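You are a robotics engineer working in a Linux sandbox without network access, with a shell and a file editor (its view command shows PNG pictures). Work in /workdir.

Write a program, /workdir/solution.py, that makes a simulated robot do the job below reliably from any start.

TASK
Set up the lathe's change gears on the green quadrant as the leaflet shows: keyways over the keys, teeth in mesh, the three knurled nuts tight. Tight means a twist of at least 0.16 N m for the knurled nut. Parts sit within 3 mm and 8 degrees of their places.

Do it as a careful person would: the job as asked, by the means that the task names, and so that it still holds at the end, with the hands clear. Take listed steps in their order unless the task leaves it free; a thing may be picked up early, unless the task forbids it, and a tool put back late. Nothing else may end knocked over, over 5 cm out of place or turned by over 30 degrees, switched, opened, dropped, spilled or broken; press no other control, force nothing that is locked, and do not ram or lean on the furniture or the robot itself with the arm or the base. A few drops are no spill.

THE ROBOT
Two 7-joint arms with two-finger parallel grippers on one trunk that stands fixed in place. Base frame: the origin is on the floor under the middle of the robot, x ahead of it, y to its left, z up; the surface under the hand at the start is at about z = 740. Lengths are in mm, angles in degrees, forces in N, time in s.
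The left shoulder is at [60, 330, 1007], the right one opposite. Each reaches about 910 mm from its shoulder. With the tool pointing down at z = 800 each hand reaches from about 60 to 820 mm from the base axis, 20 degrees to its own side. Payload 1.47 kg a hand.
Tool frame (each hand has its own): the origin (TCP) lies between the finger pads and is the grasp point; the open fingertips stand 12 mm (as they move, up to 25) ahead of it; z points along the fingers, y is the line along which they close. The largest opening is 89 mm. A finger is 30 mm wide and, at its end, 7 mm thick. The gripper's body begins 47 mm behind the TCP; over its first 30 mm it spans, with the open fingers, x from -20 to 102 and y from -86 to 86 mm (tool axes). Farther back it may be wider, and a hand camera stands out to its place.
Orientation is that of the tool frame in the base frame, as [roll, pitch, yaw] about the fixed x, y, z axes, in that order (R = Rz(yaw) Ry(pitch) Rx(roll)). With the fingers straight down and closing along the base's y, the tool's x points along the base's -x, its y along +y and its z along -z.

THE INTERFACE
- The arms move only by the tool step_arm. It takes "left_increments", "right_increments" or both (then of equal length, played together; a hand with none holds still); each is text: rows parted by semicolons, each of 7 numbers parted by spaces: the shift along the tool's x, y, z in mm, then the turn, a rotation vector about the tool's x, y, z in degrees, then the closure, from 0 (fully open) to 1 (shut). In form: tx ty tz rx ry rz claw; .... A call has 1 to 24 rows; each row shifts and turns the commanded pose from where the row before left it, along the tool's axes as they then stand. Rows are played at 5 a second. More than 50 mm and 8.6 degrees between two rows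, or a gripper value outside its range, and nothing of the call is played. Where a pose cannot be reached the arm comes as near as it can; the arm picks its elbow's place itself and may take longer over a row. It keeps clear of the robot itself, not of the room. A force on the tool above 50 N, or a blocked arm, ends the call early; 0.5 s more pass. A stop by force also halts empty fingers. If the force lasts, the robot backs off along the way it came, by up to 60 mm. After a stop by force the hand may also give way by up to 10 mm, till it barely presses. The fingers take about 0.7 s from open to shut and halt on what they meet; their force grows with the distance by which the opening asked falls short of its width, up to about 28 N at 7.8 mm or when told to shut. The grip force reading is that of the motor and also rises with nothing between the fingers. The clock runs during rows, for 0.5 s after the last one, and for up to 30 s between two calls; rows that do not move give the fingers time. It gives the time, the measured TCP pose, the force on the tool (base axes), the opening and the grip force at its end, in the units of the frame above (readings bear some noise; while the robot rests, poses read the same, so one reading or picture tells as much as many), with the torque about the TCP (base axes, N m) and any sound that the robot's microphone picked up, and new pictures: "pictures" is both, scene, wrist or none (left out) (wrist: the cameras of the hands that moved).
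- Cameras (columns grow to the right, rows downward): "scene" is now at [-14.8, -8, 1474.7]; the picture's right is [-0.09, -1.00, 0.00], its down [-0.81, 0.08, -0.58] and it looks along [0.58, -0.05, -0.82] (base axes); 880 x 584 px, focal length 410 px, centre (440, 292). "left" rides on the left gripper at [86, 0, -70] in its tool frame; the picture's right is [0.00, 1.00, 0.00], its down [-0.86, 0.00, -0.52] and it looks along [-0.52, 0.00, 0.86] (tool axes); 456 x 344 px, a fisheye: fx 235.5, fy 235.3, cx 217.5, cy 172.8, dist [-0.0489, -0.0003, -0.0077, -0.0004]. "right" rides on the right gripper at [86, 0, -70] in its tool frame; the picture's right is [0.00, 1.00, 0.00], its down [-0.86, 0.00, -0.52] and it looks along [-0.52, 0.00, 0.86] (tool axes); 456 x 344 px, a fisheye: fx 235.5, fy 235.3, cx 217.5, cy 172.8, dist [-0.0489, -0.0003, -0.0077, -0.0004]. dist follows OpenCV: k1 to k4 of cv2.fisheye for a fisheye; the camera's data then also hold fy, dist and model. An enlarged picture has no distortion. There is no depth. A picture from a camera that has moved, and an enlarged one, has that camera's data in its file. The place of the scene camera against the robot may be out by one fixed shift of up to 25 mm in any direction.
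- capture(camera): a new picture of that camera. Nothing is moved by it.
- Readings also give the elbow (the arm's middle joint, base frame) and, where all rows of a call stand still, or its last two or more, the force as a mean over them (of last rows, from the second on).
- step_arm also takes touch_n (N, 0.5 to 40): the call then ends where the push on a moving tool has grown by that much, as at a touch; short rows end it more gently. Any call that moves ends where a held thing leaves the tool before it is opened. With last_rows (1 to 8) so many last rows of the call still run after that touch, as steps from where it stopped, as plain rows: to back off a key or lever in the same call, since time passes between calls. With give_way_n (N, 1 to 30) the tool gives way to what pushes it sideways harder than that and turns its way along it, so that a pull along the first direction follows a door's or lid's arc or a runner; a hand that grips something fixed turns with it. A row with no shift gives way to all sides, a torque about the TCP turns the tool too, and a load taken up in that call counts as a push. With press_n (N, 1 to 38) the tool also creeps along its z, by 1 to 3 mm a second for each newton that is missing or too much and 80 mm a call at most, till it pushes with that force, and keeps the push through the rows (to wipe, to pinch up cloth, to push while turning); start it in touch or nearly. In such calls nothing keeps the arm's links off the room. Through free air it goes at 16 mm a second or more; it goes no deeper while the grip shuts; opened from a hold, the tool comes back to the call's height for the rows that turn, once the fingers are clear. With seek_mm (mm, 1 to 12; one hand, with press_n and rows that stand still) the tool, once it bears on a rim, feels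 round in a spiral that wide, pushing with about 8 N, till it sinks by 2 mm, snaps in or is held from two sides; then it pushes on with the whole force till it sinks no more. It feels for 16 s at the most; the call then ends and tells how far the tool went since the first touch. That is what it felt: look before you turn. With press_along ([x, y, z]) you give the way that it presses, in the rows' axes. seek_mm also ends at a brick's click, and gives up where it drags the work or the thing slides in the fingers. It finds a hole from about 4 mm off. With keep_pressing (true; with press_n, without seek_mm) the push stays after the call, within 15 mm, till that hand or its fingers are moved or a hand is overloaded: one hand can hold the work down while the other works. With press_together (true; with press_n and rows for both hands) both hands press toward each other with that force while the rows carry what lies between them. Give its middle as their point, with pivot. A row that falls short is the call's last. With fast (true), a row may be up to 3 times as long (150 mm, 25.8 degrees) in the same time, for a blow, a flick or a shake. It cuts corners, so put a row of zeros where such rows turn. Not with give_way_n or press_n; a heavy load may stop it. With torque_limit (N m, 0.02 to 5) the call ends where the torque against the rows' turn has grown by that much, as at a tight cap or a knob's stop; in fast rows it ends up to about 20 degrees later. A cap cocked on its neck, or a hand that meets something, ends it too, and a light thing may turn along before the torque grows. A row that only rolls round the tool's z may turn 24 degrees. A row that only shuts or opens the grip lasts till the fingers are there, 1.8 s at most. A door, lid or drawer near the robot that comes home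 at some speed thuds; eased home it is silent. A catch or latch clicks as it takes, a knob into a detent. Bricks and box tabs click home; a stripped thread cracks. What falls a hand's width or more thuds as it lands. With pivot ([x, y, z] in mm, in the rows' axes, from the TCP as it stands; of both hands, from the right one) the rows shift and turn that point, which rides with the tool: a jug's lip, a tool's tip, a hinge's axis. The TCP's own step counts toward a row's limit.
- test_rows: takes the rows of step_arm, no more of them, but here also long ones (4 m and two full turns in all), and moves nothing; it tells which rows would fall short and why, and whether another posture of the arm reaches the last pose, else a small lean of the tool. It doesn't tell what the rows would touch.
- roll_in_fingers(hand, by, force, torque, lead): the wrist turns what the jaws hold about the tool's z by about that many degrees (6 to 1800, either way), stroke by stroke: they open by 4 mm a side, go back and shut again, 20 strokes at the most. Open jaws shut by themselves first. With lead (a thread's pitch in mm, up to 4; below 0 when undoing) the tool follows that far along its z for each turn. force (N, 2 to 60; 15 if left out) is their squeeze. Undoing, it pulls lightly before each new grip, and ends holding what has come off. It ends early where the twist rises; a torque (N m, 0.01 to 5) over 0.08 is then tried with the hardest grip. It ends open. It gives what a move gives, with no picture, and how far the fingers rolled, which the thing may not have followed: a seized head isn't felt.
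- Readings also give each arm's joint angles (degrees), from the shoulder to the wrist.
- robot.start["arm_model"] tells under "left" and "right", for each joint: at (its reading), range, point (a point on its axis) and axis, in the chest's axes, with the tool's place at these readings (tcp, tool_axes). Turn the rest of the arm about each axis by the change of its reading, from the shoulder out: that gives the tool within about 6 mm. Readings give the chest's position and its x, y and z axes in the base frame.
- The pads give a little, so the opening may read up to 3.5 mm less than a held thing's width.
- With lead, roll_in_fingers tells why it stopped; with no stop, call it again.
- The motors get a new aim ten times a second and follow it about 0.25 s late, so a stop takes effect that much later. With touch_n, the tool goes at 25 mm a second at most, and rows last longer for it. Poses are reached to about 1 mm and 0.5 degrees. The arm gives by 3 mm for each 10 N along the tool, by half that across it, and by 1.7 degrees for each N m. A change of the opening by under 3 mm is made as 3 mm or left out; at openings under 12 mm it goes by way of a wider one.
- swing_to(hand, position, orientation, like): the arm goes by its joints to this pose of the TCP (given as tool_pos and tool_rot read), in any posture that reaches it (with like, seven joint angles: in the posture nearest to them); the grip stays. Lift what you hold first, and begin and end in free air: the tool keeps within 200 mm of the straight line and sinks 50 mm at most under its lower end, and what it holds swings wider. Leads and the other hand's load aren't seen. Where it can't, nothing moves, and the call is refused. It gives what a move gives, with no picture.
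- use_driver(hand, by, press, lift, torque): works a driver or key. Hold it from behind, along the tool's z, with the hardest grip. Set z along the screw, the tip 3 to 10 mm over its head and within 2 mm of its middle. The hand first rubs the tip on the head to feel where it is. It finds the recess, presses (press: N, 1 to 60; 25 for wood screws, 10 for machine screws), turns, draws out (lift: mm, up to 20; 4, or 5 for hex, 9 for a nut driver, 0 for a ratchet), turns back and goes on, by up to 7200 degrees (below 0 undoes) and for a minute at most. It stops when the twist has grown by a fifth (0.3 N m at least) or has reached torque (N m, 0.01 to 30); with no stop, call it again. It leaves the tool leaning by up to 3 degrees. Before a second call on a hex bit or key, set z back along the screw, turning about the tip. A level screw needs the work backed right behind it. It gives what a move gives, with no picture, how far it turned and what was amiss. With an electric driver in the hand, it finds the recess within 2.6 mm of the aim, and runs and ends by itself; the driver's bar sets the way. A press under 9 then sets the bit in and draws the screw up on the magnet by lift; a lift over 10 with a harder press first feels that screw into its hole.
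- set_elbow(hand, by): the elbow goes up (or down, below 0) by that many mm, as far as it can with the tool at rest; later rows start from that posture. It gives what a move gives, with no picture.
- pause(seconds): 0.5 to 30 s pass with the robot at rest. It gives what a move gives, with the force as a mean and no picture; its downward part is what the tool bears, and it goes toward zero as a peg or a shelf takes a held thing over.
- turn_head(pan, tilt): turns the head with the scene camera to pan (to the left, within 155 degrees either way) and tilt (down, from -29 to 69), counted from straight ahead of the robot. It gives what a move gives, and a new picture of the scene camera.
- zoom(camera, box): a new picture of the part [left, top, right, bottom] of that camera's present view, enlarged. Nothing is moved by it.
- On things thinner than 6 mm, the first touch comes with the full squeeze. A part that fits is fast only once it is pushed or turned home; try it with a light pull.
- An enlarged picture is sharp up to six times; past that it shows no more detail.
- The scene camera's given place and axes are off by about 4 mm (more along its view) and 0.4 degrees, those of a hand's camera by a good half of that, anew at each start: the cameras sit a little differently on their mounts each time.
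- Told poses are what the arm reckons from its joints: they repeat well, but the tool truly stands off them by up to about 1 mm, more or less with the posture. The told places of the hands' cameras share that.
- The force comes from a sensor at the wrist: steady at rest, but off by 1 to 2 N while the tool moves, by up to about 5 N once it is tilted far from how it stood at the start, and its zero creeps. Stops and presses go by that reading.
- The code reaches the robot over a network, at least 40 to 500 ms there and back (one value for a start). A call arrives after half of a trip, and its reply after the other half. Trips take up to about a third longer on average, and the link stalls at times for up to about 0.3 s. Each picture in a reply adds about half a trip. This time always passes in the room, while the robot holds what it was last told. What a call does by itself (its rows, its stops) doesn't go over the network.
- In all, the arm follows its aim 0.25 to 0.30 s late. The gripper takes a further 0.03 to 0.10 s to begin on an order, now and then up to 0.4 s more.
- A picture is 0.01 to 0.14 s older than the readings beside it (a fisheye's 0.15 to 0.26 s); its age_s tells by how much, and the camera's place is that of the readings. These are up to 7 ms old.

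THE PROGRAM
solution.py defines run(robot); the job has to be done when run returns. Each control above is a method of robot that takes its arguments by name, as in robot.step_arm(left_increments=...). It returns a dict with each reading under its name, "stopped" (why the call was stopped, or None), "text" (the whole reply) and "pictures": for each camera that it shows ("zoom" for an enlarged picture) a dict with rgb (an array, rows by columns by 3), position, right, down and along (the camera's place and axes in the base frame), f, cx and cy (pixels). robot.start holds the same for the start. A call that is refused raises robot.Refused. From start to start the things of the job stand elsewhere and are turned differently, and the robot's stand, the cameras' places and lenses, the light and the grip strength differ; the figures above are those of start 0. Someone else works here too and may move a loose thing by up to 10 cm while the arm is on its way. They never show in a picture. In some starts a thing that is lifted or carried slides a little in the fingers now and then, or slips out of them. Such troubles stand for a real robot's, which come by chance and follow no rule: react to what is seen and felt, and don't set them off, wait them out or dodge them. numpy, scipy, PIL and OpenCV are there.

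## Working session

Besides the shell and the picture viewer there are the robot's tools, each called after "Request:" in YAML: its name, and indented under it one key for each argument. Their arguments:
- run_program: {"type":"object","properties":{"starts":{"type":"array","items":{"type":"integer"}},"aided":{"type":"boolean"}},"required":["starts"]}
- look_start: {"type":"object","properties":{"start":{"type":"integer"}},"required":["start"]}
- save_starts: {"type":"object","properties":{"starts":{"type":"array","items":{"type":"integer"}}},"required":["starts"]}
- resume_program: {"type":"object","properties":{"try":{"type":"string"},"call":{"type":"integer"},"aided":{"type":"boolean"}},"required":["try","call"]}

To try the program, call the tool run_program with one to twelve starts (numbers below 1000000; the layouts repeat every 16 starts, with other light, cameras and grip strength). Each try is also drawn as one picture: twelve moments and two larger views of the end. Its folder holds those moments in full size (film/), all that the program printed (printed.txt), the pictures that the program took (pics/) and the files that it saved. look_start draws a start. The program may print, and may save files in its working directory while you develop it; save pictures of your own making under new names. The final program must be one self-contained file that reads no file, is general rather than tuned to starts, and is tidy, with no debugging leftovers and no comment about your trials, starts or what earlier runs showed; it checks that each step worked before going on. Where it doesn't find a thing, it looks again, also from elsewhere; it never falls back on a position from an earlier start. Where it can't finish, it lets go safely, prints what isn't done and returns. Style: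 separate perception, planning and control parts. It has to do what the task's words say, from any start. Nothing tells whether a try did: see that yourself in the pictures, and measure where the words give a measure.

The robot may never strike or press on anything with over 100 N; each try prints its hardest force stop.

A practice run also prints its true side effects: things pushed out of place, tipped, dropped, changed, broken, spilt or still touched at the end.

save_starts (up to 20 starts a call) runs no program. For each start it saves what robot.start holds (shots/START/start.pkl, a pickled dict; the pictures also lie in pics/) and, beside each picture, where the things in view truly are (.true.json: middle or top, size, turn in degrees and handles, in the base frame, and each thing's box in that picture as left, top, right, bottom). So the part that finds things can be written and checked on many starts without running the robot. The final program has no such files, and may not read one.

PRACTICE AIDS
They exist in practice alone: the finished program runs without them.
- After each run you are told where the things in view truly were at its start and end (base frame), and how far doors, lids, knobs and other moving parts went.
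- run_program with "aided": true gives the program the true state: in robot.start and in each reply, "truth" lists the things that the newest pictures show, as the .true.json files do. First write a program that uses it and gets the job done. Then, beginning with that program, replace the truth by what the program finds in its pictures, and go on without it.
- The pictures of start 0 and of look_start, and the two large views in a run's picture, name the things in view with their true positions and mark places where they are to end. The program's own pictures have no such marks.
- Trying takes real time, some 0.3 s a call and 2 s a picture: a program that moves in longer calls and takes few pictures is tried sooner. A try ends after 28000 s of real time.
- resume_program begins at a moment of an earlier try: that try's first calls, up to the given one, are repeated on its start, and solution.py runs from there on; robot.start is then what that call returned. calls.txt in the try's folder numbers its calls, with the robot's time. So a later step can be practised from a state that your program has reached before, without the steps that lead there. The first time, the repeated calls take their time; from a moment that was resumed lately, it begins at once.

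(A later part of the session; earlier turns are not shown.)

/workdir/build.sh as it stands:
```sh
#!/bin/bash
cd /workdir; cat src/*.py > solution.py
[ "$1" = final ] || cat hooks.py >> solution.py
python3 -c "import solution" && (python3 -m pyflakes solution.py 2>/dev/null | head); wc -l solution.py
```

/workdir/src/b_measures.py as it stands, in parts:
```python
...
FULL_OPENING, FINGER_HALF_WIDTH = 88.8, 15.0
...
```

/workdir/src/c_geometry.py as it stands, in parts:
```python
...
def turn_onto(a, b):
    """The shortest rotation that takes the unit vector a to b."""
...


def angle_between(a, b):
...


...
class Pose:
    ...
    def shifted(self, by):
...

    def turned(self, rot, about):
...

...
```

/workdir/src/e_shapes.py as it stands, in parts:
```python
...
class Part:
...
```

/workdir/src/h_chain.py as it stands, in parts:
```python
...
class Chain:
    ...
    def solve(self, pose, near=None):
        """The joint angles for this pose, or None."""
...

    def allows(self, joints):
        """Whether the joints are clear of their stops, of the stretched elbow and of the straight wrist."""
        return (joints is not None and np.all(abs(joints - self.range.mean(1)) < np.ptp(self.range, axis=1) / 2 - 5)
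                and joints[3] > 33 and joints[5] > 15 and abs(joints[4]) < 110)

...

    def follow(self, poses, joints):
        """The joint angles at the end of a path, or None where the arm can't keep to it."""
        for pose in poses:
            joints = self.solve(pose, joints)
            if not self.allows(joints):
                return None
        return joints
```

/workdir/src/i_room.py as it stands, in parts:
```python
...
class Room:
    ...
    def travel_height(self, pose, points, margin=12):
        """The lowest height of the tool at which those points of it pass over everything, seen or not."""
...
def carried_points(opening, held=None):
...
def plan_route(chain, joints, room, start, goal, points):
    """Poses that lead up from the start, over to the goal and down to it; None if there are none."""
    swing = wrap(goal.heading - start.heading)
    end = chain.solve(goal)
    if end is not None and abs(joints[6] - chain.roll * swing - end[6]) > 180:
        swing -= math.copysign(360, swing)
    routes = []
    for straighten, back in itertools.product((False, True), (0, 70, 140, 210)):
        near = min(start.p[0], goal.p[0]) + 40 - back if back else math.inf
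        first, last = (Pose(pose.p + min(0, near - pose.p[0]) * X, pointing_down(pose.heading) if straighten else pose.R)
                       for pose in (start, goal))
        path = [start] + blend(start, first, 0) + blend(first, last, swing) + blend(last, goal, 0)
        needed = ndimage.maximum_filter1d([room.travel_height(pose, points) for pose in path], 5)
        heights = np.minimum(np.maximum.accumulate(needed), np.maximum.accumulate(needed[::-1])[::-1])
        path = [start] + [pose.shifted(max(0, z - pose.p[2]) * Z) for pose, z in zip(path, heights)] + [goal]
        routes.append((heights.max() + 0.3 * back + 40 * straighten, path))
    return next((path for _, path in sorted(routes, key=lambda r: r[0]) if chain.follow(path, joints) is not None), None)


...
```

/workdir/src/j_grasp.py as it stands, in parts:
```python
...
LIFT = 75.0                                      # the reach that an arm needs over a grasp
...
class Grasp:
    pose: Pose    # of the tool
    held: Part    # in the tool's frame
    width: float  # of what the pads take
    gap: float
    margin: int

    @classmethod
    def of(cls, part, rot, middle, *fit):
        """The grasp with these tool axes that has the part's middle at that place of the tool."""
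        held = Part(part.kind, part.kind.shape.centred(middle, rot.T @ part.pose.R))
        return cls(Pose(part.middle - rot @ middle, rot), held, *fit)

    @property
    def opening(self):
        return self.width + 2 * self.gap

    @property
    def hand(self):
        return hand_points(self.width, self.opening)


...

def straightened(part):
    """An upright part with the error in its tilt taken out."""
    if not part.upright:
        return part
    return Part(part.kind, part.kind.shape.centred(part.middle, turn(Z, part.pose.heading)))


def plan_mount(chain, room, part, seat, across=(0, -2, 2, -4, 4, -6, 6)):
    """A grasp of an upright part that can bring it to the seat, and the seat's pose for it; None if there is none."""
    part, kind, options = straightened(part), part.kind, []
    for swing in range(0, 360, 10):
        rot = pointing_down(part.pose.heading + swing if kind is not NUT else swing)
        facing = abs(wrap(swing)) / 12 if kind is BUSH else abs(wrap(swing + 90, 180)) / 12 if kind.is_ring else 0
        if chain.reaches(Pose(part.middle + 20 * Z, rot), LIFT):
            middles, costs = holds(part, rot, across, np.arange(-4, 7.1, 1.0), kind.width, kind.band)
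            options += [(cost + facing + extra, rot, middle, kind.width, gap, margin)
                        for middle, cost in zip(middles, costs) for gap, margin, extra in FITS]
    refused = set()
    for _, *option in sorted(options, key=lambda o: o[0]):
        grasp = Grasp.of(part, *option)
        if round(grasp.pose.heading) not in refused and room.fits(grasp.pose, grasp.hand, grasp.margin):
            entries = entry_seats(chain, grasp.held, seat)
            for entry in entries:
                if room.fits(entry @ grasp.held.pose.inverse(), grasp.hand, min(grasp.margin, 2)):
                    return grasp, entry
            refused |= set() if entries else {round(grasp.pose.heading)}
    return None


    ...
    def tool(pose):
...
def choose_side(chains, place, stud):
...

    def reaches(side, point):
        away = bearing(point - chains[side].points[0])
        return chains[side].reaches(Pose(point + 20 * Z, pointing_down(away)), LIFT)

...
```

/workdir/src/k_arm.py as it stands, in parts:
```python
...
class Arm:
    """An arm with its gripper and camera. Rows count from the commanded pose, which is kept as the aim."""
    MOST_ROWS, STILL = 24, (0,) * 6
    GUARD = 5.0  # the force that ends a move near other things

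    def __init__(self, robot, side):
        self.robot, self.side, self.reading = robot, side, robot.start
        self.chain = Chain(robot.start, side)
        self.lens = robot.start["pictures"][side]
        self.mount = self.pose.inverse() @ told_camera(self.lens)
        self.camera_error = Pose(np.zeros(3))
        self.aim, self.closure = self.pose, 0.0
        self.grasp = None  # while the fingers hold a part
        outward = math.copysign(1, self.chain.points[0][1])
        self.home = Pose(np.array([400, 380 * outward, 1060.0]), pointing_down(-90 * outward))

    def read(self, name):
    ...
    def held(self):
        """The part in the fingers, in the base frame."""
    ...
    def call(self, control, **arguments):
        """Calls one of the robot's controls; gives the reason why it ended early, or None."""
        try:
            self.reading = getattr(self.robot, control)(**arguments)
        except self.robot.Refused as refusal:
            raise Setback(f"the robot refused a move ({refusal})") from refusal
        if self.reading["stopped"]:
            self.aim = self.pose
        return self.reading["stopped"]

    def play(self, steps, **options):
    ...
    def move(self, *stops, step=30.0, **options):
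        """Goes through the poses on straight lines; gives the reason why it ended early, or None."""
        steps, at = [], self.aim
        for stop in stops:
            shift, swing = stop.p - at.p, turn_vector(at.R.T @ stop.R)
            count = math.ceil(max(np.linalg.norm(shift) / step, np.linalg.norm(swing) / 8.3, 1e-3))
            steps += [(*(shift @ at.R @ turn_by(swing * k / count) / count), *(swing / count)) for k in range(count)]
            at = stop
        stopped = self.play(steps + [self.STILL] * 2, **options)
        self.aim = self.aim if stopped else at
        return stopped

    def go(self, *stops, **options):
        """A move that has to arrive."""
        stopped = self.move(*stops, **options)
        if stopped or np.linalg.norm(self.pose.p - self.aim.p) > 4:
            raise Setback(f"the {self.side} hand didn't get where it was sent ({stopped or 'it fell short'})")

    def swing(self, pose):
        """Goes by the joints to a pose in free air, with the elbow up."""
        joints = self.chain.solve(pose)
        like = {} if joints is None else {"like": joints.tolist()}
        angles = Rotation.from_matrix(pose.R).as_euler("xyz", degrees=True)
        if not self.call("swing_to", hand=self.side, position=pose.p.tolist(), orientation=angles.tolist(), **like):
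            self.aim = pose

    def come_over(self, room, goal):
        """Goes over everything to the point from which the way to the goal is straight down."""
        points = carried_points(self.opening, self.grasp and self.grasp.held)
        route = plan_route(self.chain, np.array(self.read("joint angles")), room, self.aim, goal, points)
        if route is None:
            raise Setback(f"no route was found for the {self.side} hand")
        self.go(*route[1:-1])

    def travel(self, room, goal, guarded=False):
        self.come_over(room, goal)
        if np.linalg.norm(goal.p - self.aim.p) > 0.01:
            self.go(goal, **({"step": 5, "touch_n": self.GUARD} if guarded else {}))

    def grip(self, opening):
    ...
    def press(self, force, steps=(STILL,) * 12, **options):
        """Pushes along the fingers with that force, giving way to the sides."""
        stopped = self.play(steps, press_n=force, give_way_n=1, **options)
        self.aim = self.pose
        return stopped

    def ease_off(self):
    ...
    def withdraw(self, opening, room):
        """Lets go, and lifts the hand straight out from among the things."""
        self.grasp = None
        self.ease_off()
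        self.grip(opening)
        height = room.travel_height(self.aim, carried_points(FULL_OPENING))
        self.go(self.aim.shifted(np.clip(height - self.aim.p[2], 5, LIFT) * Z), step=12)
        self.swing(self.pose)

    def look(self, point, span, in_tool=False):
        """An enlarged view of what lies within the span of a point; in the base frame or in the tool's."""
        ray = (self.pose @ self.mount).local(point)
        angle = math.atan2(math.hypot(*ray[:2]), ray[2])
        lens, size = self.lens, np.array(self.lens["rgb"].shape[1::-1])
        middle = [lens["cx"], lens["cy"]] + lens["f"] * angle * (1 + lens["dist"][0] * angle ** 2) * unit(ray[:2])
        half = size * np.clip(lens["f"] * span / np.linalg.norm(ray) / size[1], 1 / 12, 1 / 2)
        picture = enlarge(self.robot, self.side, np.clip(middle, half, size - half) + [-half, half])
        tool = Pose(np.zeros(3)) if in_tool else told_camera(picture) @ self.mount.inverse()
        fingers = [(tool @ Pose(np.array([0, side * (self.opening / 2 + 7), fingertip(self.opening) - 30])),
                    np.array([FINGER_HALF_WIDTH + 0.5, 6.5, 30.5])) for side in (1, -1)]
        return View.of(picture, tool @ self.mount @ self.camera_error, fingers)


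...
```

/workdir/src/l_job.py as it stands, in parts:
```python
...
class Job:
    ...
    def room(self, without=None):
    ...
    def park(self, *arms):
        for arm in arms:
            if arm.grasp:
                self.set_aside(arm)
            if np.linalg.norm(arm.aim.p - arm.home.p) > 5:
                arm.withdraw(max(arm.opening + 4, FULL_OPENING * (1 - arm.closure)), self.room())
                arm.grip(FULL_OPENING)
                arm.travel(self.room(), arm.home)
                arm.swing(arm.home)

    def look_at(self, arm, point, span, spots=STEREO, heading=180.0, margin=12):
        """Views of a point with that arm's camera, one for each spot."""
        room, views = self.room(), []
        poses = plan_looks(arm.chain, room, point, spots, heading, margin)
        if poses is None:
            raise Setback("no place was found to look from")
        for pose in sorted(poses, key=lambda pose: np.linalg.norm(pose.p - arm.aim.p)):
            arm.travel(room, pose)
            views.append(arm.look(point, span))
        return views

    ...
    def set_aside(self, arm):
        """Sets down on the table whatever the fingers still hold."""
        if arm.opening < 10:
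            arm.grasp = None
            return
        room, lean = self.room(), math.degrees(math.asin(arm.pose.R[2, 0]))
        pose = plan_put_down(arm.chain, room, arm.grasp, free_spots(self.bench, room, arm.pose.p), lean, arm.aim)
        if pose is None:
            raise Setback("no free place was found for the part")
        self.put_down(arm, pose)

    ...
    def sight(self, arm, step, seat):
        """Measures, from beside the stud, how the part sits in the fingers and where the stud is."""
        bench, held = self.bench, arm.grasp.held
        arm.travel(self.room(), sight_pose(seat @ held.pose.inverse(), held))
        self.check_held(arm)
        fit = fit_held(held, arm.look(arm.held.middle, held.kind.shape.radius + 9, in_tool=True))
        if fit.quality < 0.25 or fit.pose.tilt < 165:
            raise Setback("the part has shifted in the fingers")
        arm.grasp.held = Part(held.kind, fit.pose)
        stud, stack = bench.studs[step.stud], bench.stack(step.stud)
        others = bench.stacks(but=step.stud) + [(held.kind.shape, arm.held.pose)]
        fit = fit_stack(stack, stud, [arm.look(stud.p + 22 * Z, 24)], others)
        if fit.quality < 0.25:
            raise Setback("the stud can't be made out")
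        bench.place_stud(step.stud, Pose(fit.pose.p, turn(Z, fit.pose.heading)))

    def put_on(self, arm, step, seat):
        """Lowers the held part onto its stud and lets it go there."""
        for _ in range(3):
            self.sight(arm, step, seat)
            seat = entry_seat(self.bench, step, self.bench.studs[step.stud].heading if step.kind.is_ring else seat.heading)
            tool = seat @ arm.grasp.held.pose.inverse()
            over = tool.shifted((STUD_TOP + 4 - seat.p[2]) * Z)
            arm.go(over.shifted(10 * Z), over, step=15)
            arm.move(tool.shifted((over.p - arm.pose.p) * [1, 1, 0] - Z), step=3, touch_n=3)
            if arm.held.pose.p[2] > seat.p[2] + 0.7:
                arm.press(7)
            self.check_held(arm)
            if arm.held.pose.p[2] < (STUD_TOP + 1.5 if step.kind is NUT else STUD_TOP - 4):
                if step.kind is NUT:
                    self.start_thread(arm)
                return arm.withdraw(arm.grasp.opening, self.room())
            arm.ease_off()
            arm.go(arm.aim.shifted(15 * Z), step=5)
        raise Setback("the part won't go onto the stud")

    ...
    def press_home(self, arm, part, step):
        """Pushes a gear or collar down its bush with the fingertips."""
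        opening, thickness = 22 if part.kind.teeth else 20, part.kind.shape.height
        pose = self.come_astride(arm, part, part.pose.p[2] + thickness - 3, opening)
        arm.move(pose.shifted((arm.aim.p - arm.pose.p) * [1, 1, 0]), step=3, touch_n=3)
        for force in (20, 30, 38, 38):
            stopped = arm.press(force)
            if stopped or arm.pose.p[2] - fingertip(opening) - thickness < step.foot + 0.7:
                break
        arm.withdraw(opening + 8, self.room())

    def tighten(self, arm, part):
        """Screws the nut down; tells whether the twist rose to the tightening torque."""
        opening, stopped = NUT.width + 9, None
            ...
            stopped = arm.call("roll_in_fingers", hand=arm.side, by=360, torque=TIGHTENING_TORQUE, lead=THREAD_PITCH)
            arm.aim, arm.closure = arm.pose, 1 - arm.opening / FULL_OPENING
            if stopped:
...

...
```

Request:
run_program:
  starts: [1]
  aided: true

```text
start 1: the program ran to its end; ended at 261 s after 150 calls; force stops 0; side effects: none; picture: runs/016_start1/film.png
truly, at the start (base frame, mm): keyed bush middle [480.0, 129.0, 766.0], turned 178.0 degrees; keyed bush middle [432.0, -101.0, 752.0], turned -163.0 degrees; keyed bush middle [479.0, -34.0, 766.0], turned 96.0 degrees; small steel gear middle [610.0, -245.0, 766.0], turned -90.0 degrees; large iron gear middle [605.0, 85.0, 766.0], turned -90.0 degrees; white nylon gear middle [610.0, -5.0, 766.0], turned -90.0 degrees; blue nylon gear middle [605.0, -325.0, 766.0], turned -90.0 degrees; spacer collar middle [627.0, -85.0, 766.0], turned -90.0 degrees; spacer collar middle [627.0, -155.0, 766.0], turned -90.0 degrees; knurled nut middle [467.0, -296.0, 761.0], turned 94.0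 degrees; knurled nut middle [496.0, 25.0, 761.0], turned -137.0 degrees; knurled nut middle [556.0, -261.0, 761.0], turned 8.0 degrees; orange t-shirt middle [534.0, -522.0, 777.0], its own corners (two of the hem, then the upper outer ends) [[463.0, -521.0, 741.0], [533.0, -508.0, 742.0], [586.0, -611.0, 741.0], [485.0, -447.0, 742.0]], the middle of its top edge [623.0, -533.0, 745.0], 18% lying open; gear quadrant middle [540.0, -120.0, 777.0], turned -90.0 degrees; change gears kit board middle [565.0, -120.0, 752.0], turned -90.0 degrees; gear train leaflet middle [795.0, -108.0, 873.0], turned -91.0 degrees
truly, at the end (base frame, mm): keyed bush middle [540.0, -164.0, 780.0], turned -83.0 degrees; keyed bush middle [540.0, -120.0, 780.0], turned -91.0 degrees; keyed bush middle [540.0, -77.0, 780.0], turned -89.0 degrees; small steel gear middle [610.0, -245.0, 766.0], turned -90.0 degrees; large iron gear middle [605.0, 85.0, 766.0], turned -90.0 degrees; white nylon gear middle [610.0, -5.0, 766.0], turned -90.0 degrees; blue nylon gear middle [605.0, -325.0, 766.0], turned -90.0 degrees; spacer collar middle [627.0, -85.0, 766.0], turned -90.0 degrees; spacer collar middle [627.0, -155.0, 766.0], turned -90.0 degrees; knurled nut middle [467.0, -296.0, 761.0], turned 94.0 degrees; knurled nut middle [496.0, 25.0, 761.0], turned -137.0 degrees; knurled nut middle [556.0, -261.0, 761.0], turned 8.0 degrees; gear quadrant middle [540.0, -120.0, 777.0], turned -90.0 degrees; change gears kit board middle [565.0, -120.0, 752.0], turned -90.0 degrees; gear train leaflet middle [795.0, -108.0, 873.0], turned -91.0 degrees; orange t-shirt middle [534.0, -522.0, 777.0], its own corners (two of the hem, then the upper outer ends) [[463.0, -521.0, 741.0], [533.0,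 -508.0, 742.0], [586.0, -611.0, 741.0], [485.0, -447.0, 742.0]], the middle of its top edge [623.0, -533.0, 745.0], 18% lying open
keyed bush on stud 3: no route was found for the right hand
keyed bush on stud 3: no route was found for the right hand
Stopped: no route was found for the right hand. Not done: keyed bush on stud 3, 16-tooth steel gear on stud 1, collar on stud 3, 27-tooth iron gear on stud 2, collar on stud 1, 20-tooth white gear on stud 2, 24-tooth blue gear on stud 3, knurled nut on stud 1, knurled nut on stud 2, knurled nut on stud 3.
CRASH ~^^^^^^^^^^^^^^^^^^^^^^^
  File "solution.py", line 1404, in travel
    self.come_over(room, goal)
    ~~~~~~~~~~~~~~^^^^^^^^^^^^
  File "solution.py", line 1400, in come_over
    raise Setback(f"no route was found for the {self.side} hand")
<run_path>.Setback: no route was found for the right hand
```

```bash
cd /workdir && cut -c1-210 runs/016_start1/log.txt | grep -v "^    #" | head -70; cut -c1-190 runs/016_start1/log.txt | grep -n "" | sed -n '150,200p'
```

```text
  survey 4.1s board [ 584.7 -133.1  754. ] h180.1 t0.0 knurled n [516  12 761] t1 s0.69 | knurled n [ 487 -309  761] t1 s0.64 | knurled n [ 576 -274  761] t1 s0.63 | keyed bus [ 452 -114  752] t1 s0.63 | keyed 
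  landmark 0.2s f001_mark [606.8  88.1 762.4] h6.5 t1.1 q0.36
  landmark 0.1s f002_mark [606.9  88.9 762. ] h6.8 t0.4 q0.47
  landmark 0.1s f003_mark [606.9  88.3 762.3] h6.7 t0.6 q0.51
  landmark 0.1s f004_mark [607.9  84.8 763. ] h6.7 t0.4 q0.56
  landmark 0.1s f005_mark [603.1  87.2 762.4] h6.6 t0.4 q0.50
  camera [-2.7 -1.8  0.9] [0.3 0.7 0.7] gear [605.5  86.  761. ] h6.7 t0.0 miss 0.30  TRUE d[0.5 1.  0. ] h180 t0
  survey 3.5s board [ 565.8 -119.1  754. ] h180.1 t0.0 knurled n [497  26 761] t1 s0.69 | knurled n [ 468 -295  761] t1 s0.64 | knurled n [ 557 -260  761] t1 s0.63 | keyed bus [ 433 -100  752] t1 s0.63 | keyed 
  landmark 0.1s f006_mark [ 606.3 -326.9  757.3] h359.7 t0.4 q0.42
  landmark 0.1s f007_mark [ 607.1 -327.   755.3] h359.8 t0.2 q0.56
  landmark 0.1s f008_mark [ 606.9 -326.7  755.1] h359.8 t0.2 q0.58
  landmark 0.1s f009_mark [ 603.8 -327.8  755.6] h359.9 t0.4 q0.59
  landmark 0.1s f010_mark [ 605.6 -322.6  755.7] h359.8 t0.3 q0.54
  camera [ 0.6  0.4 -6.1] [-0.6  0.7  1.5] gear [ 604.7 -325.1  761. ] h359.7 t0.0 miss 0.29  TRUE d[-0.3 -0.1  0. ] h180 t0
  survey 3.4s board [ 565.1 -119.5  754. ] h179.9 t0.0 knurled n [497  26 761] t1 s0.69 | keyed bus [ 432 -100  752] t1 s0.64 | knurled n [ 467 -296  761] t1 s0.64 | keyed bus [481 130 766] t1 s0.64 | keyed bus
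STEP 0 keyed bush on stud 1 call 50
  inspect 0.6s keyed bush [479.7 -33.3 766. ] f011_insp [479.  -34.2 753.2] h5.0 t0.7 q0.55 TRUE d[-0.2 -0.2 -0.8] h6 t0
  plan_mount 0.1s ('[478.8 -34.2 786. ] h5.0 t0.0', array([ 0. ,  0. , 20.8]), 4.5, 4)
  held 0.2s f012_held [-0.4 -0.5  1.2] [-0.1 -0.7 -0.5] q0.73
  stack 0.0s f013_stack [539.7 -78.2 768. ] h179.9 t0.0 d [-0.5 -2.  -0. ] q0.56
  on_stud 0.6s f014_on [539.2 -77.2 767.8] h181.1 t0.4 q0.66 TRUE d[-0.8 -0.2 -0.2] h181 t0
STEP 1 keyed bush on stud 2 call 76
  inspect 0.6s keyed bush [ 432.3 -100.2  752. ] f015_insp [ 431.8 -100.9  739.3] h107.8 t0.3 q0.57 TRUE d[-0.2  0.1 -0.7] h107 t0
  plan_mount 0.1s ('[ 431.8 -100.9  772.1] h107.8 t0.0', array([ 0. ,  0. , 20.8]), 4.5, 4)
  held 0.2s f016_held [-0.9 -0.4  0.3] [-0.1 -0.8  1.6] q0.73
  stack 0.0s f017_stack [ 539.6 -120.2  768. ] h179.9 t0.0 d [ 0.4  0.1 -0. ] q0.64
  on_stud 0.7s f018_on [ 539.5 -120.3  767.1] h179.8 t0.2 q0.71 TRUE d[-0.6 -0.4 -0.9] h180 t0
STEP 2 keyed bush on stud 3 call 96
  inspect 0.9s keyed bush [481.  129.9 766. ] f019_insp [479.6 128.8 753.9] h89.9 t0.6 q0.45 TRUE d[-0.5 -0.1 -0.1] h88 t0
  plan_mount 0.1s ('[479.5 128.9 786.7] h89.9 t0.0', array([ 0. ,  0. , 20.8]), 4.5, 4)
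SETBACK no route was found for the right hand < do bring put_on sight travel come_over
  survey 3.4s board [ 565.1 -119.5  754. ] h179.9 t0.0 knurled n [497  26 761] t1 s0.70 | keyed bus [370 107 752] t1 s0.65 | knurled n [ 467 -296  761] t1 s0.65 | knurled n [ 556 -261  761] t1 s0.62 | keyed bus
  on_stud 0.5s f020_on None
  inspect 0.6s keyed bush [370.2 106.8 752. ] f021_insp [369.4 105.6 739.4] h89.4 t0.6 q0.50 TRUE d[-0.7 -0.3 -0.6] h88 t0
  plan_mount 0.1s ('[369.3 105.7 772.2] h89.4 t0.0', array([ 0. ,  0. , 20.8]), 4.5, 4)
  held 0.2s f022_held [-0.2 -0.4  2.4] [-0.1 -0.7  2.2] q0.73
  stack 0.0s f023_stack [ 539.7 -164.7  768. ] h179.9 t0.0 d [ 0.3 -0.  -0. ] q0.61
SETBACK no route was found for the right hand < do finish find_on_stud look_at travel come_over
SETBACK no route was found for the right hand < do survey photograph park travel come_over
SETBACK no route was found for the right hand < <module> run run park travel come_over
Traceback (most recent call last):
  File "solution.py", line 1894, in run
    try: _run(Spy(robot))
         ~~~~^^^^^^^^^^^^
  File "solution.py", line 1826, in run
    job.park(*job.arms.values())
    ~~~~~~~~^^^^^^^^^^^^^^^^^^^^
  File "solution.py", line 1509, in park
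    arm.travel(self.room(), arm.home)
    ~~~~~~~~~~^^^^^^^^^^^^^^^^^^^^^^^
  File "solution.py", line 1404, in travel
    self.come_over(room, goal)
    ~~~~~~~~~~~~~~^^^^^^^^^^^^
  File "solution.py", line 1400, in come_over
    raise Setback(f"no route was found for the {self.side} hand")
<run_path>.Setback: no route was found for the right hand

END real 351s
150:    self.come_over(room, goal)
151:    ~~~~~~~~~~~~~~^^^^^^^^^^^^
152:  File "solution.py", line 1400, in come_over
153:    raise Setback(f"no route was found for the {self.side} hand")
154:<run_path>.Setback: no route was found for the right hand
155:
156:END real 351s
```

```bash
cd /workdir && cut -c1-200 runs/016_start1/log.txt | sed -n '58,140p'
```

```text
    #67 127 r 15r{'touch_n': 3} [540.2 -77.2 823.2] h179.7 t0.6 F [0.3, 0.4, 0.1] Mz 0.01 w 16.0 j3 14 j7 -147   stopped in row 8 (right hand): the force on the tool changed by as much as was asked; t
    #68 130 r 12r{'press_n': 7, 'give_way_n': 1} [540.6 -76.8 800.4] h179.7 t0.4 F [-0.7, 0.6, 6.6] Mz 0.01 w 16.0 j3 14 j7 -146   
    #69 133 r 12r{'press_n': 1, 'give_way_n': 1} [540.2 -77.2 800.6] h179.6 t0.9 F [-0.2, 1.0, 0.6] Mz 0.01 w 16.0 j3 14 j7 -147   
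    #70 134 r 1r [540.1 -77.3 800.5] h179.6 t1.0 F [0.0, 0.2, 0.1] Mz 0.0 w 25.2 j3 14 j7 -147   
    #71 135 r 4r [540.3 -77.  821.3] h179.6 t1.0 F [-0.1, 0.1, -0.1] Mz 0.01 w 25.2 j3 15 j7 -147   
    #72 136 r swing_to [540.4 -76.5 821.4] h179.7 t1.1 F [0.4, 0.4, 0.2] Mz 0.0 w 25.2 j3 2 j7 -152   
    #73 138 r 6r [569.5 -17.9 870. ] h180.1 t0.3 F [0.1, 0.2, -0.2] Mz 0.01 w 25.2 j3 3 j7 -148   
    #75 140 r 8r [ 569.1 -138.5  870.2] h180.0 t0.2 F [0.0, 0.2, 0.1] Mz 0.0 w 25.2 j3 2 j7 -159   
  on_stud 0.6s f014_on [539.2 -77.2 767.8] h181.1 t0.4 q0.66 TRUE d[-0.8 -0.2 -0.2] h181 t0
STEP 1 keyed bush on stud 2 call 76
    #77 143 r 7r [ 462.3 -160.   832.1] h180.0 t0.2 F [0.2, 0.1, 0.1] Mz 0.01 w 25.2 j3 4 j7 -157   
    #79 146 r 8r [462.2 -40.3 832.1] h180.0 t0.2 F [0.3, 0.1, -0.2] Mz 0.0 w 25.2 j3 6 j7 -143   
  inspect 0.6s keyed bush [ 432.3 -100.2  752. ] f015_insp [ 431.8 -100.9  739.3] h107.8 t0.3 q0.57 TRUE d[-0.2  0.1 -0.7] h107 t0
  plan_mount 0.1s ('[ 431.8 -100.9  772.1] h107.8 t0.0', array([ 0. ,  0. , 20.8]), 4.5, 4)
    #81 150 r 13r [ 431.7 -100.8  811.6] h107.9 t0.1 F [0.2, 0.3, -0.4] Mz 0.0 w 25.2 j3 -3 j7 -77   
    #82 152 r 10r{'touch_n': 5.0} [ 431.6 -100.5  771.8] h107.9 t0.1 F [0.3, 0.2, 0.3] Mz 0.01 w 25.2 j3 -2 j7 -77   
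    #83 153 r 1r [ 431.6 -100.6  772. ] h107.9 t0.1 F [0.4, 0.2, 0.1] Mz 0.01 w 16.0 j3 -2 j7 -77   
    #84 155 r 5r [ 432.  -100.8  786.8] h107.9 t0.1 F [-0.1, 0.1, -0.4] Mz 0.0 w 16.0 j3 -2 j7 -77   
    #85 158 r 14r [ 583.5 -120.4  846.6] h179.9 t0.1 F [0.1, 0.3, -0.3] Mz 0.0 w 16.0 j3 2 j7 -157   
  held 0.2s f016_held [-0.9 -0.4  0.3] [-0.1 -0.8  1.6] q0.73
  stack 0.0s f017_stack [ 539.6 -120.2  768. ] h179.9 t0.0 d [ 0.4  0.1 -0. ] q0.64
    #88 161 r 7r [ 538.5 -120.2  836.7] h181.4 t1.0 F [0.3, 0.4, -0.3] Mz 0.01 w 16.0 j3 4 j7 -157   
    #89 164 r 15r{'touch_n': 3} [ 539.7 -120.1  800.5] h181.4 t1.0 F [0.6, 0.2, -0.3] Mz 0.01 w 16.0 j3 4 j7 -157   
    #90 165 r 1r [ 539.7 -120.1  800.5] h181.4 t1.0 F [0.3, 0.1, -0.1] Mz 0.01 w 24.8 j3 4 j7 -157   
    #91 167 r 4r [ 539.4 -120.4  822. ] h181.4 t1.0 F [0.3, 0.1, -0.1] Mz 0.0 w 25.2 j3 4 j7 -157   
    #92 168 r swing_to [ 539.3 -120.4  821.8] h181.4 t1.0 F [0.3, 0.0, -0.1] Mz 0.01 w 25.2 j3 4 j7 -157   
    #93 169 r 6r [ 569.6 -180.4  870.3] h179.9 t0.1 F [0.2, 0.2, -0.1] Mz 0.0 w 25.2 j3 -0 j7 -164   
    #95 172 r 8r [569.7 -60.3 870.3] h180.0 t0.1 F [0.2, -0.1, -0.2] Mz 0.0 w 25.2 j3 4 j7 -151   
  on_stud 0.7s f018_on [ 539.5 -120.3  767.1] h179.8 t0.2 q0.71 TRUE d[-0.6 -0.4 -0.9] h180 t0
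STEP 2 keyed bush on stud 3 call 96
    #97 175 r 9r [510.6  69.6 845.9] h180.0 t0.1 F [0.2, -0.4, 0.1] Mz 0.01 w 25.2 j3 6 j7 -136   
    #99 177 r 8r [511.  189.6 845.9] h180.0 t0.1 F [0.4, 0.2, -0.1] Mz 0.01 w 25.2 j3 7 j7 -128   
  inspect 0.9s keyed bush [481.  129.9 766. ] f019_insp [479.6 128.8 753.9] h89.9 t0.6 q0.45 TRUE d[-0.5 -0.1 -0.1] h88 t0
  plan_mount 0.1s ('[479.5 128.9 786.7] h89.9 t0.0', array([ 0. ,  0. , 20.8]), 4.5, 4)
    #101 182 r 16r [479.4 129.1 811.8] h89.8 t0.2 F [0.4, 0.1, -0.2] Mz 0.0 w 25.2 j3 -10 j7 -47   
    #102 185 r 8r{'touch_n': 5.0} [479.3 128.9 786.1] h89.9 t0.2 F [0.2, -0.2, 0.2] Mz 0.0 w 25.2 j3 -11 j7 -48   
    #103 186 r 1r [479.3 128.9 786.2] h89.9 t0.2 F [0.4, -0.1, 0.3] Mz 0.01 w 16.0 j3 -11 j7 -48   
    #104 187 r 5r [479.  129.1 801.3] h89.9 t0.2 F [0.1, 0.2, -0.3] Mz 0.0 w 16.0 j3 -11 j7 -48   
SETBACK no route was found for the right hand < do bring put_on sight travel come_over
    #105 190 r 7r [370.3 105.3 819.6] h89.9 t0.2 F [0.4, 0.6, -0.3] Mz 0.0 w 16.0 j3 -10 j7 -39   
    #106 194 r 14r{'touch_n': 3} [370.  105.5 772.4] h89.9 t0.2 F [0.4, -0.1, 0.0] Mz 0.0 w 16.0 j3 -10 j7 -41   
    #107 194 r 1r [370.  105.5 772.5] h89.9 t0.2 F [0.3, -0.1, 0.0] Mz 0.01 w 36.0 j3 -10 j7 -41   
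    #108 196 r 5r [370.6 105.  799. ] h89.9 t0.2 F [0.5, 0.0, 0.0] Mz -0.01 w 36.0 j3 -11 j7 -40   
    #109 197 r swing_to [370.8 104.8 799.4] h89.9 t0.2 F [0.6, 0.2, 0.0] Mz 0.01 w 36.0 j3 0 j7 -36   
    #110 198 r 1r [370.9 104.7 799.4] h89.9 t0.2 F [0.3, 0.0, -0.2] Mz 0.0 w 40.0 j3 0 j7 -36   
    #111 199 r 3r [370.7 104.9 804. ] h89.9 t0.2 F [0.2, 0.4, -0.2] Mz 0.0 w 40.0 j3 0 j7 -36   
    #112 200 r swing_to [370.7 104.9 804. ] h89.9 t0.2 F [0.2, 0.3, -0.3] Mz 0.0 w 40.0 j3 0 j7 -36   
    #113 202 r 1r [370.7 104.9 804. ] h89.9 t0.2 F [0.3, 0.4, -0.2] Mz 0.0 w 88.4 j3 0 j7 -36   
    #114 207 r 24r [ 389.1 -205.   968.1] h89.9 t0.1 F [-0.1, 0.0, 0.0] Mz 0.0 w 88.4 j3 -13 j7 -64   
    #115 211 r 15r [ 398.7 -380.7 1060.1] h89.9 t0.1 F [0.4, 0.4, 0.1] Mz 0.0 w 88.4 j3 -26 j7 -85   
    #116 212 r swing_to [ 399.6 -380.3 1059.6] h89.9 t0.1 F [-0.2, 0.0, 0.0] Mz 0.01 w 88.4 j3 0 j7 -98   
  survey 3.4s board [ 565.1 -119.5  754. ] h179.9 t0.0 knurled n [497  26 761] t1 s0.70 | keyed bus [370 107 752] t1 s0.65 | knurled n [ 467 -296  761] t1 s0.65 | knurled n [ 556 -261  761] t1 s0.62 |
    #124 221 r 15r [ 569.3 -224.1  870.2] h179.8 t0.2 F [0.0, -0.2, -0.1] Mz 0.0 w 88.4 j3 6 j7 -166   
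    #126 224 r 8r [ 568.8 -103.8  870.2] h180.0 t0.2 F [0.1, 0.0, 0.1] Mz 0.01 w 88.4 j3 10 j7 -153   
  on_stud 0.5s f020_on None
    #128 227 r 12r [400.3  46.9 832.7] h180.0 t0.1 F [-0.2, 0.0, 0.2] Mz 0.0 w 88.4 j3 18 j7 -126   
    #130 230 r 8r [399.8 167.1 832.5] h180.0 t0.2 F [0.1, 0.1, -0.1] Mz 0.01 w 88.4 j3 17 j7 -117   
  inspect 0.6s keyed bush [370.2 106.8 752. ] f021_insp [369.4 105.6 739.4] h89.4 t0.6 q0.50 TRUE d[-0.7 -0.3 -0.6] h88 t0
  plan_mount 0.1s ('[369.3 105.7 772.2] h89.4 t0.0', array([ 0. ,  0. , 20.8]), 4.5, 4)
    #132 232 r 1r [399.8 166.9 832.6] h180.0 t0.1 F [0.3, 0.0, 0.0] Mz 0.0 w 25.2 j3 17 j7 -117   
    #133 236 r 16r [369.2 105.6 812.6] h89.5 t0.1 F [0.1, 0.1, -0.2] Mz 0.0 w 25.2 j3 2 j7 -34   
    #134 238 r 10r{'touch_n': 5.0} [369.5 105.4 773.6] h89.5 t0.1 F [-0.2, 0.1, 0.3] Mz 0.0 w 25.2 j3 1 j7 -35   
    #135 239 r 1r [369.5 105.4 773.5] h89.5 t0.2 F [-0.4, 0.0, 0.3] Mz 0.01 w 16.0 j3 1 j7 -35   
    #136 241 r 5r [369.4 105.2 788.7] h89.5 t0.1 F [0.1, -0.1, -0.5] Mz 0.0 w 16.0 j3 1 j7 -35   
    #137 245 r 19r [ 583.8 -159.2  847.6] h187.2 t0.1 F [0.0, 0.1, -0.3] Mz 0.01 w 16.0 j3 6 j7 -167   
  held 0.2s f022_held [-0.2 -0.4  2.4] [-0.1 -0.7  2.2] q0.73
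  stack 0.0s f023_stack [ 539.7 -164.7  768. ] h179.9 t0.0 d [ 0.3 -0.  -0. ] q0.61
    #140 248 r 6r [ 539.  -164.2  840.4] h189.4 t0.9 F [0.2, 0.0, -0.3] Mz 0.0 w 16.0 j3 7 j7 -168   
    #141 251 r 15r{'touch_n': 3} [ 540.6 -164.2  803.6] h189.4 t0.9 F [0.6, 0.0, -0.5] Mz 0.01 w 16.0 j3 7 j7 -168   
    #142 252 r 1r [ 540.6 -164.2  803.7] h189.9 t0.9 F [0.0, 0.2, 0.1] Mz 0.01 w 25.2 j3 7 j7 -168   
    #143 254 r 4r [ 540.3 -164.2  823. ] h189.9 t0.9 F [0.2, -0.1, 0.3] Mz 0.0 w 25.2 j3 7 j7 -168   
    #144 254 r swing_to [ 540.2 -164.   823. ] h189.9 t0.9 F [0.3, -0.1, 0.0] Mz 0.0 w 25.2 j3 1 j7 -170   
SETBACK no route was found for the right hand < do finish find_on_stud look_at travel come_over
    #145 255 r 1r [ 540.2 -164.   823.1] h189.8 t0.9 F [0.1, -0.2, -0.1] Mz 0.0 w 29.2 j3 1 j7 -170   
    #146 256 r 3r [ 540.1 -164.3  828.3] h189.8 t0.9 F [-0.2, -0.2, 0.0] Mz 0.0 w 29.2 j3 1 j7 -170   
    #147 257 r swing_to [ 540.1 -164.4  828.3] h189.8 t0.9 F [-0.1, -0.2, -0.1] Mz 0.0 w 29.2 j3 1 j7 -170   
    #148 258 r 1r [ 540.1 -164.4  828.3] h189.8 t0.9 F [0.0, -0.2, 0.2] Mz 0.0 w 88.8 j3 1 j7 -170   
SETBACK no route was found for the right hand < do survey photograph park travel come_over
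    #149 260 r 3r [ 539.9 -164.3  833. ] h189.8 t0.9 F [-0.1, 0.1, -0.4] Mz 0.0 w 88.8 j3 1 j7 -170   
    #150 261 r swing_to [ 539.9 -164.3  833. ] h189.8 t0.9 F [-0.1, 0.1, -0.5] Mz 0.01 w 88.8 j3 1 j7 -170   
SETBACK no route was found for the right hand < <module> run run park travel come_over
Traceback (most recent call last):
  File "solution.py", line 1894, in run
```

```bash
cd /workdir && cat > ed.py <<'EOF'
def sub(f,a,b,n=1):
    f='/workdir/src/'+f if '/' not in f else f
    s=open(f).read(); assert s.count(a)==n or (n==0 and s.count(a)),(f,a,s.count(a)); open(f,'w').write(s.replace(a,b))
def between(f,a,b,new):
    f='/workdir/src/'+f; s=open(f).read(); i=s.index(a); j=s.index(b,i) if b else len(s); open(f,'w').write(s[:i]+new+s[j:])
EOF
python3 - <<'EOF'
from ed import *
between('h_chain.py','    def allows(','    def reaches(','''    def allows(self, joints, spare=8):
        """Whether the joints are that far clear of their stops, of the stretched elbow and of the straight wrist."""
        return (joints is not None and np.all(abs(joints - self.range.mean(1)) < np.ptp(self.range, axis=1) / 2 - spare)
                and joints[3] > 25 + spare and joints[5] > 7 + spare and abs(joints[4]) < 118 - spare)

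''')
between('h_chain.py','    def follow(',None,'''    def follows(self, poses, joints):
        """Whether the arm can keep to a path, from those joint angles on."""
        joints = joints * np.isin(np.arange(7), self.FREE)
        for index, pose in enumerate(poses):
            joints = self.solve(pose, joints)
            if joints is None or index > 3 and not self.allows(joints, 1):
                return False
        return True
''')
sub('i_room.py','if chain.follow(path, joints) is not None), None)','if chain.follows(path, joints)), None)')
sub('k_arm.py','''    """An arm with its gripper and camera. Rows count from the commanded pose, which is kept as the aim."""''','''    """An arm with its gripper and camera."""''')
sub('k_arm.py','''        self.aim, self.closure = self.pose, 0.0
''','''        self.closure = 0.0
''')
sub('k_arm.py','''        if self.reading["stopped"]:
            self.aim = self.pose
''','')
sub('k_arm.py','''    @property
    def opening(self):''','''    @property
    def joints(self):
        return np.array(self.read("joint angles"), float)

    @property
    def opening(self):''')
sub('k_arm.py','steps, at = [], self.aim','steps, at = [], self.pose')
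between('k_arm.py','        stopped = self.play(steps + [self.STILL] * 2','    def go(','''        return self.play(steps + [self.STILL] * 2, **options)

''')
sub('k_arm.py','np.linalg.norm(self.pose.p - self.aim.p) > 4','np.linalg.norm(self.pose.p - stops[-1].p) > 8')
sub('k_arm.py','''        if not self.call("swing_to", hand=self.side, position=pose.p.tolist(), orientation=angles.tolist(), **like):
            self.aim = pose
''','''        self.call("swing_to", hand=self.side, position=pose.p.tolist(), orientation=angles.tolist(), **like)
''')
sub('k_arm.py','np.array(self.read("joint angles")), room, self.aim, goal','self.joints, room, self.pose, goal')
sub('k_arm.py','goal.p - self.aim.p) > 0.01','goal.p - self.pose.p) > 3')
sub('k_arm.py','''        stopped = self.play(steps, press_n=force, give_way_n=1, **options)
        self.aim = self.pose
        return stopped
''','''        return self.play(steps, press_n=force, give_way_n=1, **options)
''')
between('k_arm.py','        height = room.travel_height(self.aim','    def look(','''        height = room.travel_height(self.pose, carried_points(opening))
        self.go(self.pose.shifted(np.clip(height - self.pose.p[2], 5, LIFT) * Z), step=12)
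        if abs(self.joints[2]) > 12 and self.chain.reaches(self.pose):
            self.swing(self.pose)

''')
between('l_job.py','            if np.linalg.norm(arm.aim.p - arm.home.p) > 5:','    def look_at(','''            if np.linalg.norm(arm.pose.p - arm.home.p) > 5:
                arm.come_over(self.room(), arm.home)
                arm.swing(arm.home)
                arm.grip(FULL_OPENING)

''')
sub('l_job.py','''            arm.move(tool.shifted((over.p - arm.pose.p) * [1, 1, 0] - Z), step=3, touch_n=3)
''','''            arm.move(tool.shifted(-Z), step=3, touch_n=3)
''')
sub('l_job.py','arm.move(pose.shifted((arm.aim.p - arm.pose.p) * [1, 1, 0]), step=3, touch_n=3)','arm.move(pose, step=3, touch_n=3)')
sub('l_job.py','arm.aim, arm.closure = arm.pose, 1 - arm.opening / FULL_OPENING','arm.closure = 1 - arm.opening / FULL_OPENING')
sub('l_job.py','arm.aim','arm.pose',0)
sub('l_job.py','''        arm.grasp.held = Part(held.kind, fit.pose)
''','''        arm.grasp.held = straightened(Part(held.kind, fit.pose), within=2)
''')
between('j_grasp.py','def straightened(','def plan_mount(','''def straightened(part, within=6):
    """The part with a tilt of less than that taken out, as an error of the fit."""
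    axis = math.copysign(1, part.pose.axis[2]) * Z
    if angle_between(part.pose.axis, axis) > within:
        return part
    return Part(part.kind, part.pose.turned(turn_onto(part.pose.axis, axis), part.middle))


''')
EOF
./build.sh; grep -n "aim" src/*.py
```

```text
1895 solution.py
```

Request:
run_program:
  starts: [1,4]
  aided: true

```text
start 1: the program ran to its end; ended at 1336 s after 490 calls; force stops 0; side effects: none; picture: runs/017_start1/film.png
truly, at the start (base frame, mm): keyed bush middle [480.0, 129.0, 766.0], turned 178.0 degrees; keyed bush middle [432.0, -101.0, 752.0], turned -163.0 degrees; keyed bush middle [479.0, -34.0, 766.0], turned 96.0 degrees; small steel gear middle [610.0, -245.0, 766.0], turned -90.0 degrees; large iron gear middle [605.0, 85.0, 766.0], turned -90.0 degrees; white nylon gear middle [610.0, -5.0, 766.0], turned -90.0 degrees; blue nylon gear middle [605.0, -325.0, 766.0], turned -90.0 degrees; spacer collar middle [627.0, -85.0, 766.0], turned -90.0 degrees; spacer collar middle [627.0, -155.0, 766.0], turned -90.0 degrees; knurled nut middle [467.0, -296.0, 761.0], turned 94.0 degrees; knurled nut middle [496.0, 25.0, 761.0], turned -137.0 degrees; knurled nut middle [556.0, -261.0, 761.0], turned 8.0 degrees; orange t-shirt middle [534.0, -522.0, 777.0], its own corners (two of the hem, then the upper outer ends) [[463.0, -521.0, 741.0], [533.0, -508.0, 742.0], [586.0, -611.0, 741.0], [485.0, -447.0, 742.0]], the middle of its top edge [623.0, -533.0, 745.0], 18% lying open; gear quadrant middle [540.0, -120.0, 777.0], turned -90.0 degrees; change gears kit board middle [565.0, -120.0, 752.0], turned -90.0 degrees; gear train leaflet middle [795.0, -108.0, 873.0], turned -91.0 degrees
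truly, at the end (base frame, mm): keyed bush middle [540.0, -165.0, 780.0], turned -82.0 degrees; keyed bush middle [539.0, -121.0, 780.0], turned -90.0 degrees; keyed bush middle [539.0, -77.0, 780.0], turned -87.0 degrees; small steel gear middle [540.0, -77.0, 776.0], turned -88.0 degrees; large iron gear middle [540.0, -121.0, 776.0], turned -90.0 degrees; white nylon gear middle [539.0, -121.0, 786.0], turned -90.0 degrees; blue nylon gear middle [540.0, -165.0, 786.0], turned -83.0 degrees; spacer collar middle [539.0, -77.0, 786.0], turned -88.0 degrees; spacer collar middle [540.0, -165.0, 776.0], turned -83.0 degrees; knurled nut middle [539.0, -165.0, 800.0], turned -88.0 degrees; knurled nut middle [540.0, -77.0, 800.0], turned 60.0 degrees; knurled nut middle [539.0, -121.0, 800.0], turned 174.0 degrees; orange t-shirt middle [534.0, -522.0, 777.0], its own corners (two of the hem, then the upper outer ends) [[463.0, -521.0, 741.0], [533.0, -508.0, 742.0], [586.0, -611.0, 741.0], [485.0, -447.0, 742.0]], the middle of its top edge [623.0, -533.0, 745.0], 18% lying open; gear quadrant middle [539.0, -121.0, 777.0], turned -90.0 degrees; change gears kit board middle [565.0, -120.0, 752.0], turned -90.0 degrees

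start 4: the program ran to its end; ended at 97 s after 39 calls; force stops 0; side effects: none; picture: runs/017_start4/film.png
truly, at the start (base frame, mm): keyed bush middle [497.0, -44.0, 752.0], turned -102.0 degrees; keyed bush middle [543.0, 185.0, 766.0], turned -132.0 degrees; keyed bush middle [487.0, -187.0, 752.0], turned 77.0 degrees; small steel gear middle [660.0, -145.0, 766.0], turned -90.0 degrees; large iron gear middle [655.0, 185.0, 766.0], turned -90.0 degrees; white nylon gear middle [660.0, 95.0, 766.0], turned -90.0 degrees; blue nylon gear middle [655.0, -225.0, 766.0], turned -90.0 degrees; spacer collar middle [677.0, 15.0, 766.0], turned -90.0 degrees; spacer collar middle [677.0, -55.0, 766.0], turned -90.0 degrees; knurled nut middle [493.0, -293.0, 747.0], turned -67.0 degrees; knurled nut middle [574.0, -259.0, 761.0], turned -117.0 degrees; knurled nut middle [475.0, -237.0, 747.0], turned 45.0 degrees; gear quadrant middle [590.0, -20.0, 777.0], turned -90.0 degrees; change gears kit board middle [615.0, -20.0, 752.0], turned -90.0 degrees; orange t-shirt middle [584.0, -422.0, 777.0], its own corners (two of the hem, then the upper outer ends) [[513.0, -421.0, 741.0], [583.0, -408.0, 742.0], [636.0, -511.0, 741.0], [535.0, -347.0, 742.0]], the middle of its top edge [673.0, -433.0, 745.0], 18% lying open; gear train leaflet middle [874.0, 1.0, 873.0], turned -90.0 degrees
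truly, at the end (base frame, mm): keyed bush middle [497.0, -44.0, 752.0], turned -102.0 degrees; keyed bush middle [543.0, 185.0, 766.0], turned -132.0 degrees; keyed bush middle [487.0, -187.0, 752.0], turned 77.0 degrees; small steel gear middle [660.0, -145.0, 766.0], turned -90.0 degrees; large iron gear middle [655.0, 185.0, 766.0], turned -90.0 degrees; white nylon gear middle [660.0, 95.0, 766.0], turned -90.0 degrees; blue nylon gear middle [655.0, -225.0, 766.0], turned -90.0 degrees; spacer collar middle [677.0, 15.0, 766.0], turned -90.0 degrees; spacer collar middle [677.0, -55.0, 766.0], turned -90.0 degrees; knurled nut middle [493.0, -293.0, 747.0], turned -67.0 degrees; knurled nut middle [574.0, -259.0, 761.0], turned -117.0 degrees; knurled nut middle [475.0, -237.0, 747.0], turned 45.0 degrees; orange t-shirt middle [584.0, -422.0, 777.0], its own corners (two of the hem, then the upper outer ends) [[513.0, -421.0, 741.0], [583.0, -408.0, 742.0], [636.0, -511.0, 741.0], [535.0, -347.0, 742.0]], the middle of its top edge [673.0, -433.0, 745.0], 18% lying open; gear quadrant middle [590.0, -20.0, 777.0], turned -90.0 degrees; change gears kit board middle [615.0, -20.0, 752.0], turned -90.0 degrees
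Stopped: the right hand didn't get where it was sent (stopped in row 19 (right hand): the arm was blocked; the commanded pose is now the measured one). Not done: keyed bush on stud 1, keyed bush on stud 2, keyed bush on stud 3, 16-tooth steel gear on stud 1, collar on stud 3, 27-tooth iron gear on stud 2, collar on stud 1, 20-tooth white gear on stud 2, 24-tooth blue gear on stud 3, knurled nut on stud 1, knurled nut on stud 2, knurled nut on stud 3.
CRASH ile "solution.py", line 1387, in go
    raise Setback(f"the {self.side} hand didn't get where it was sent ({stopped or 'it fell short'})")
<run_path>.Setback: the right hand didn't get where it was sent (stopped in row 3 (right hand): the arm was blocked; the commanded pose is now the measured one)
```

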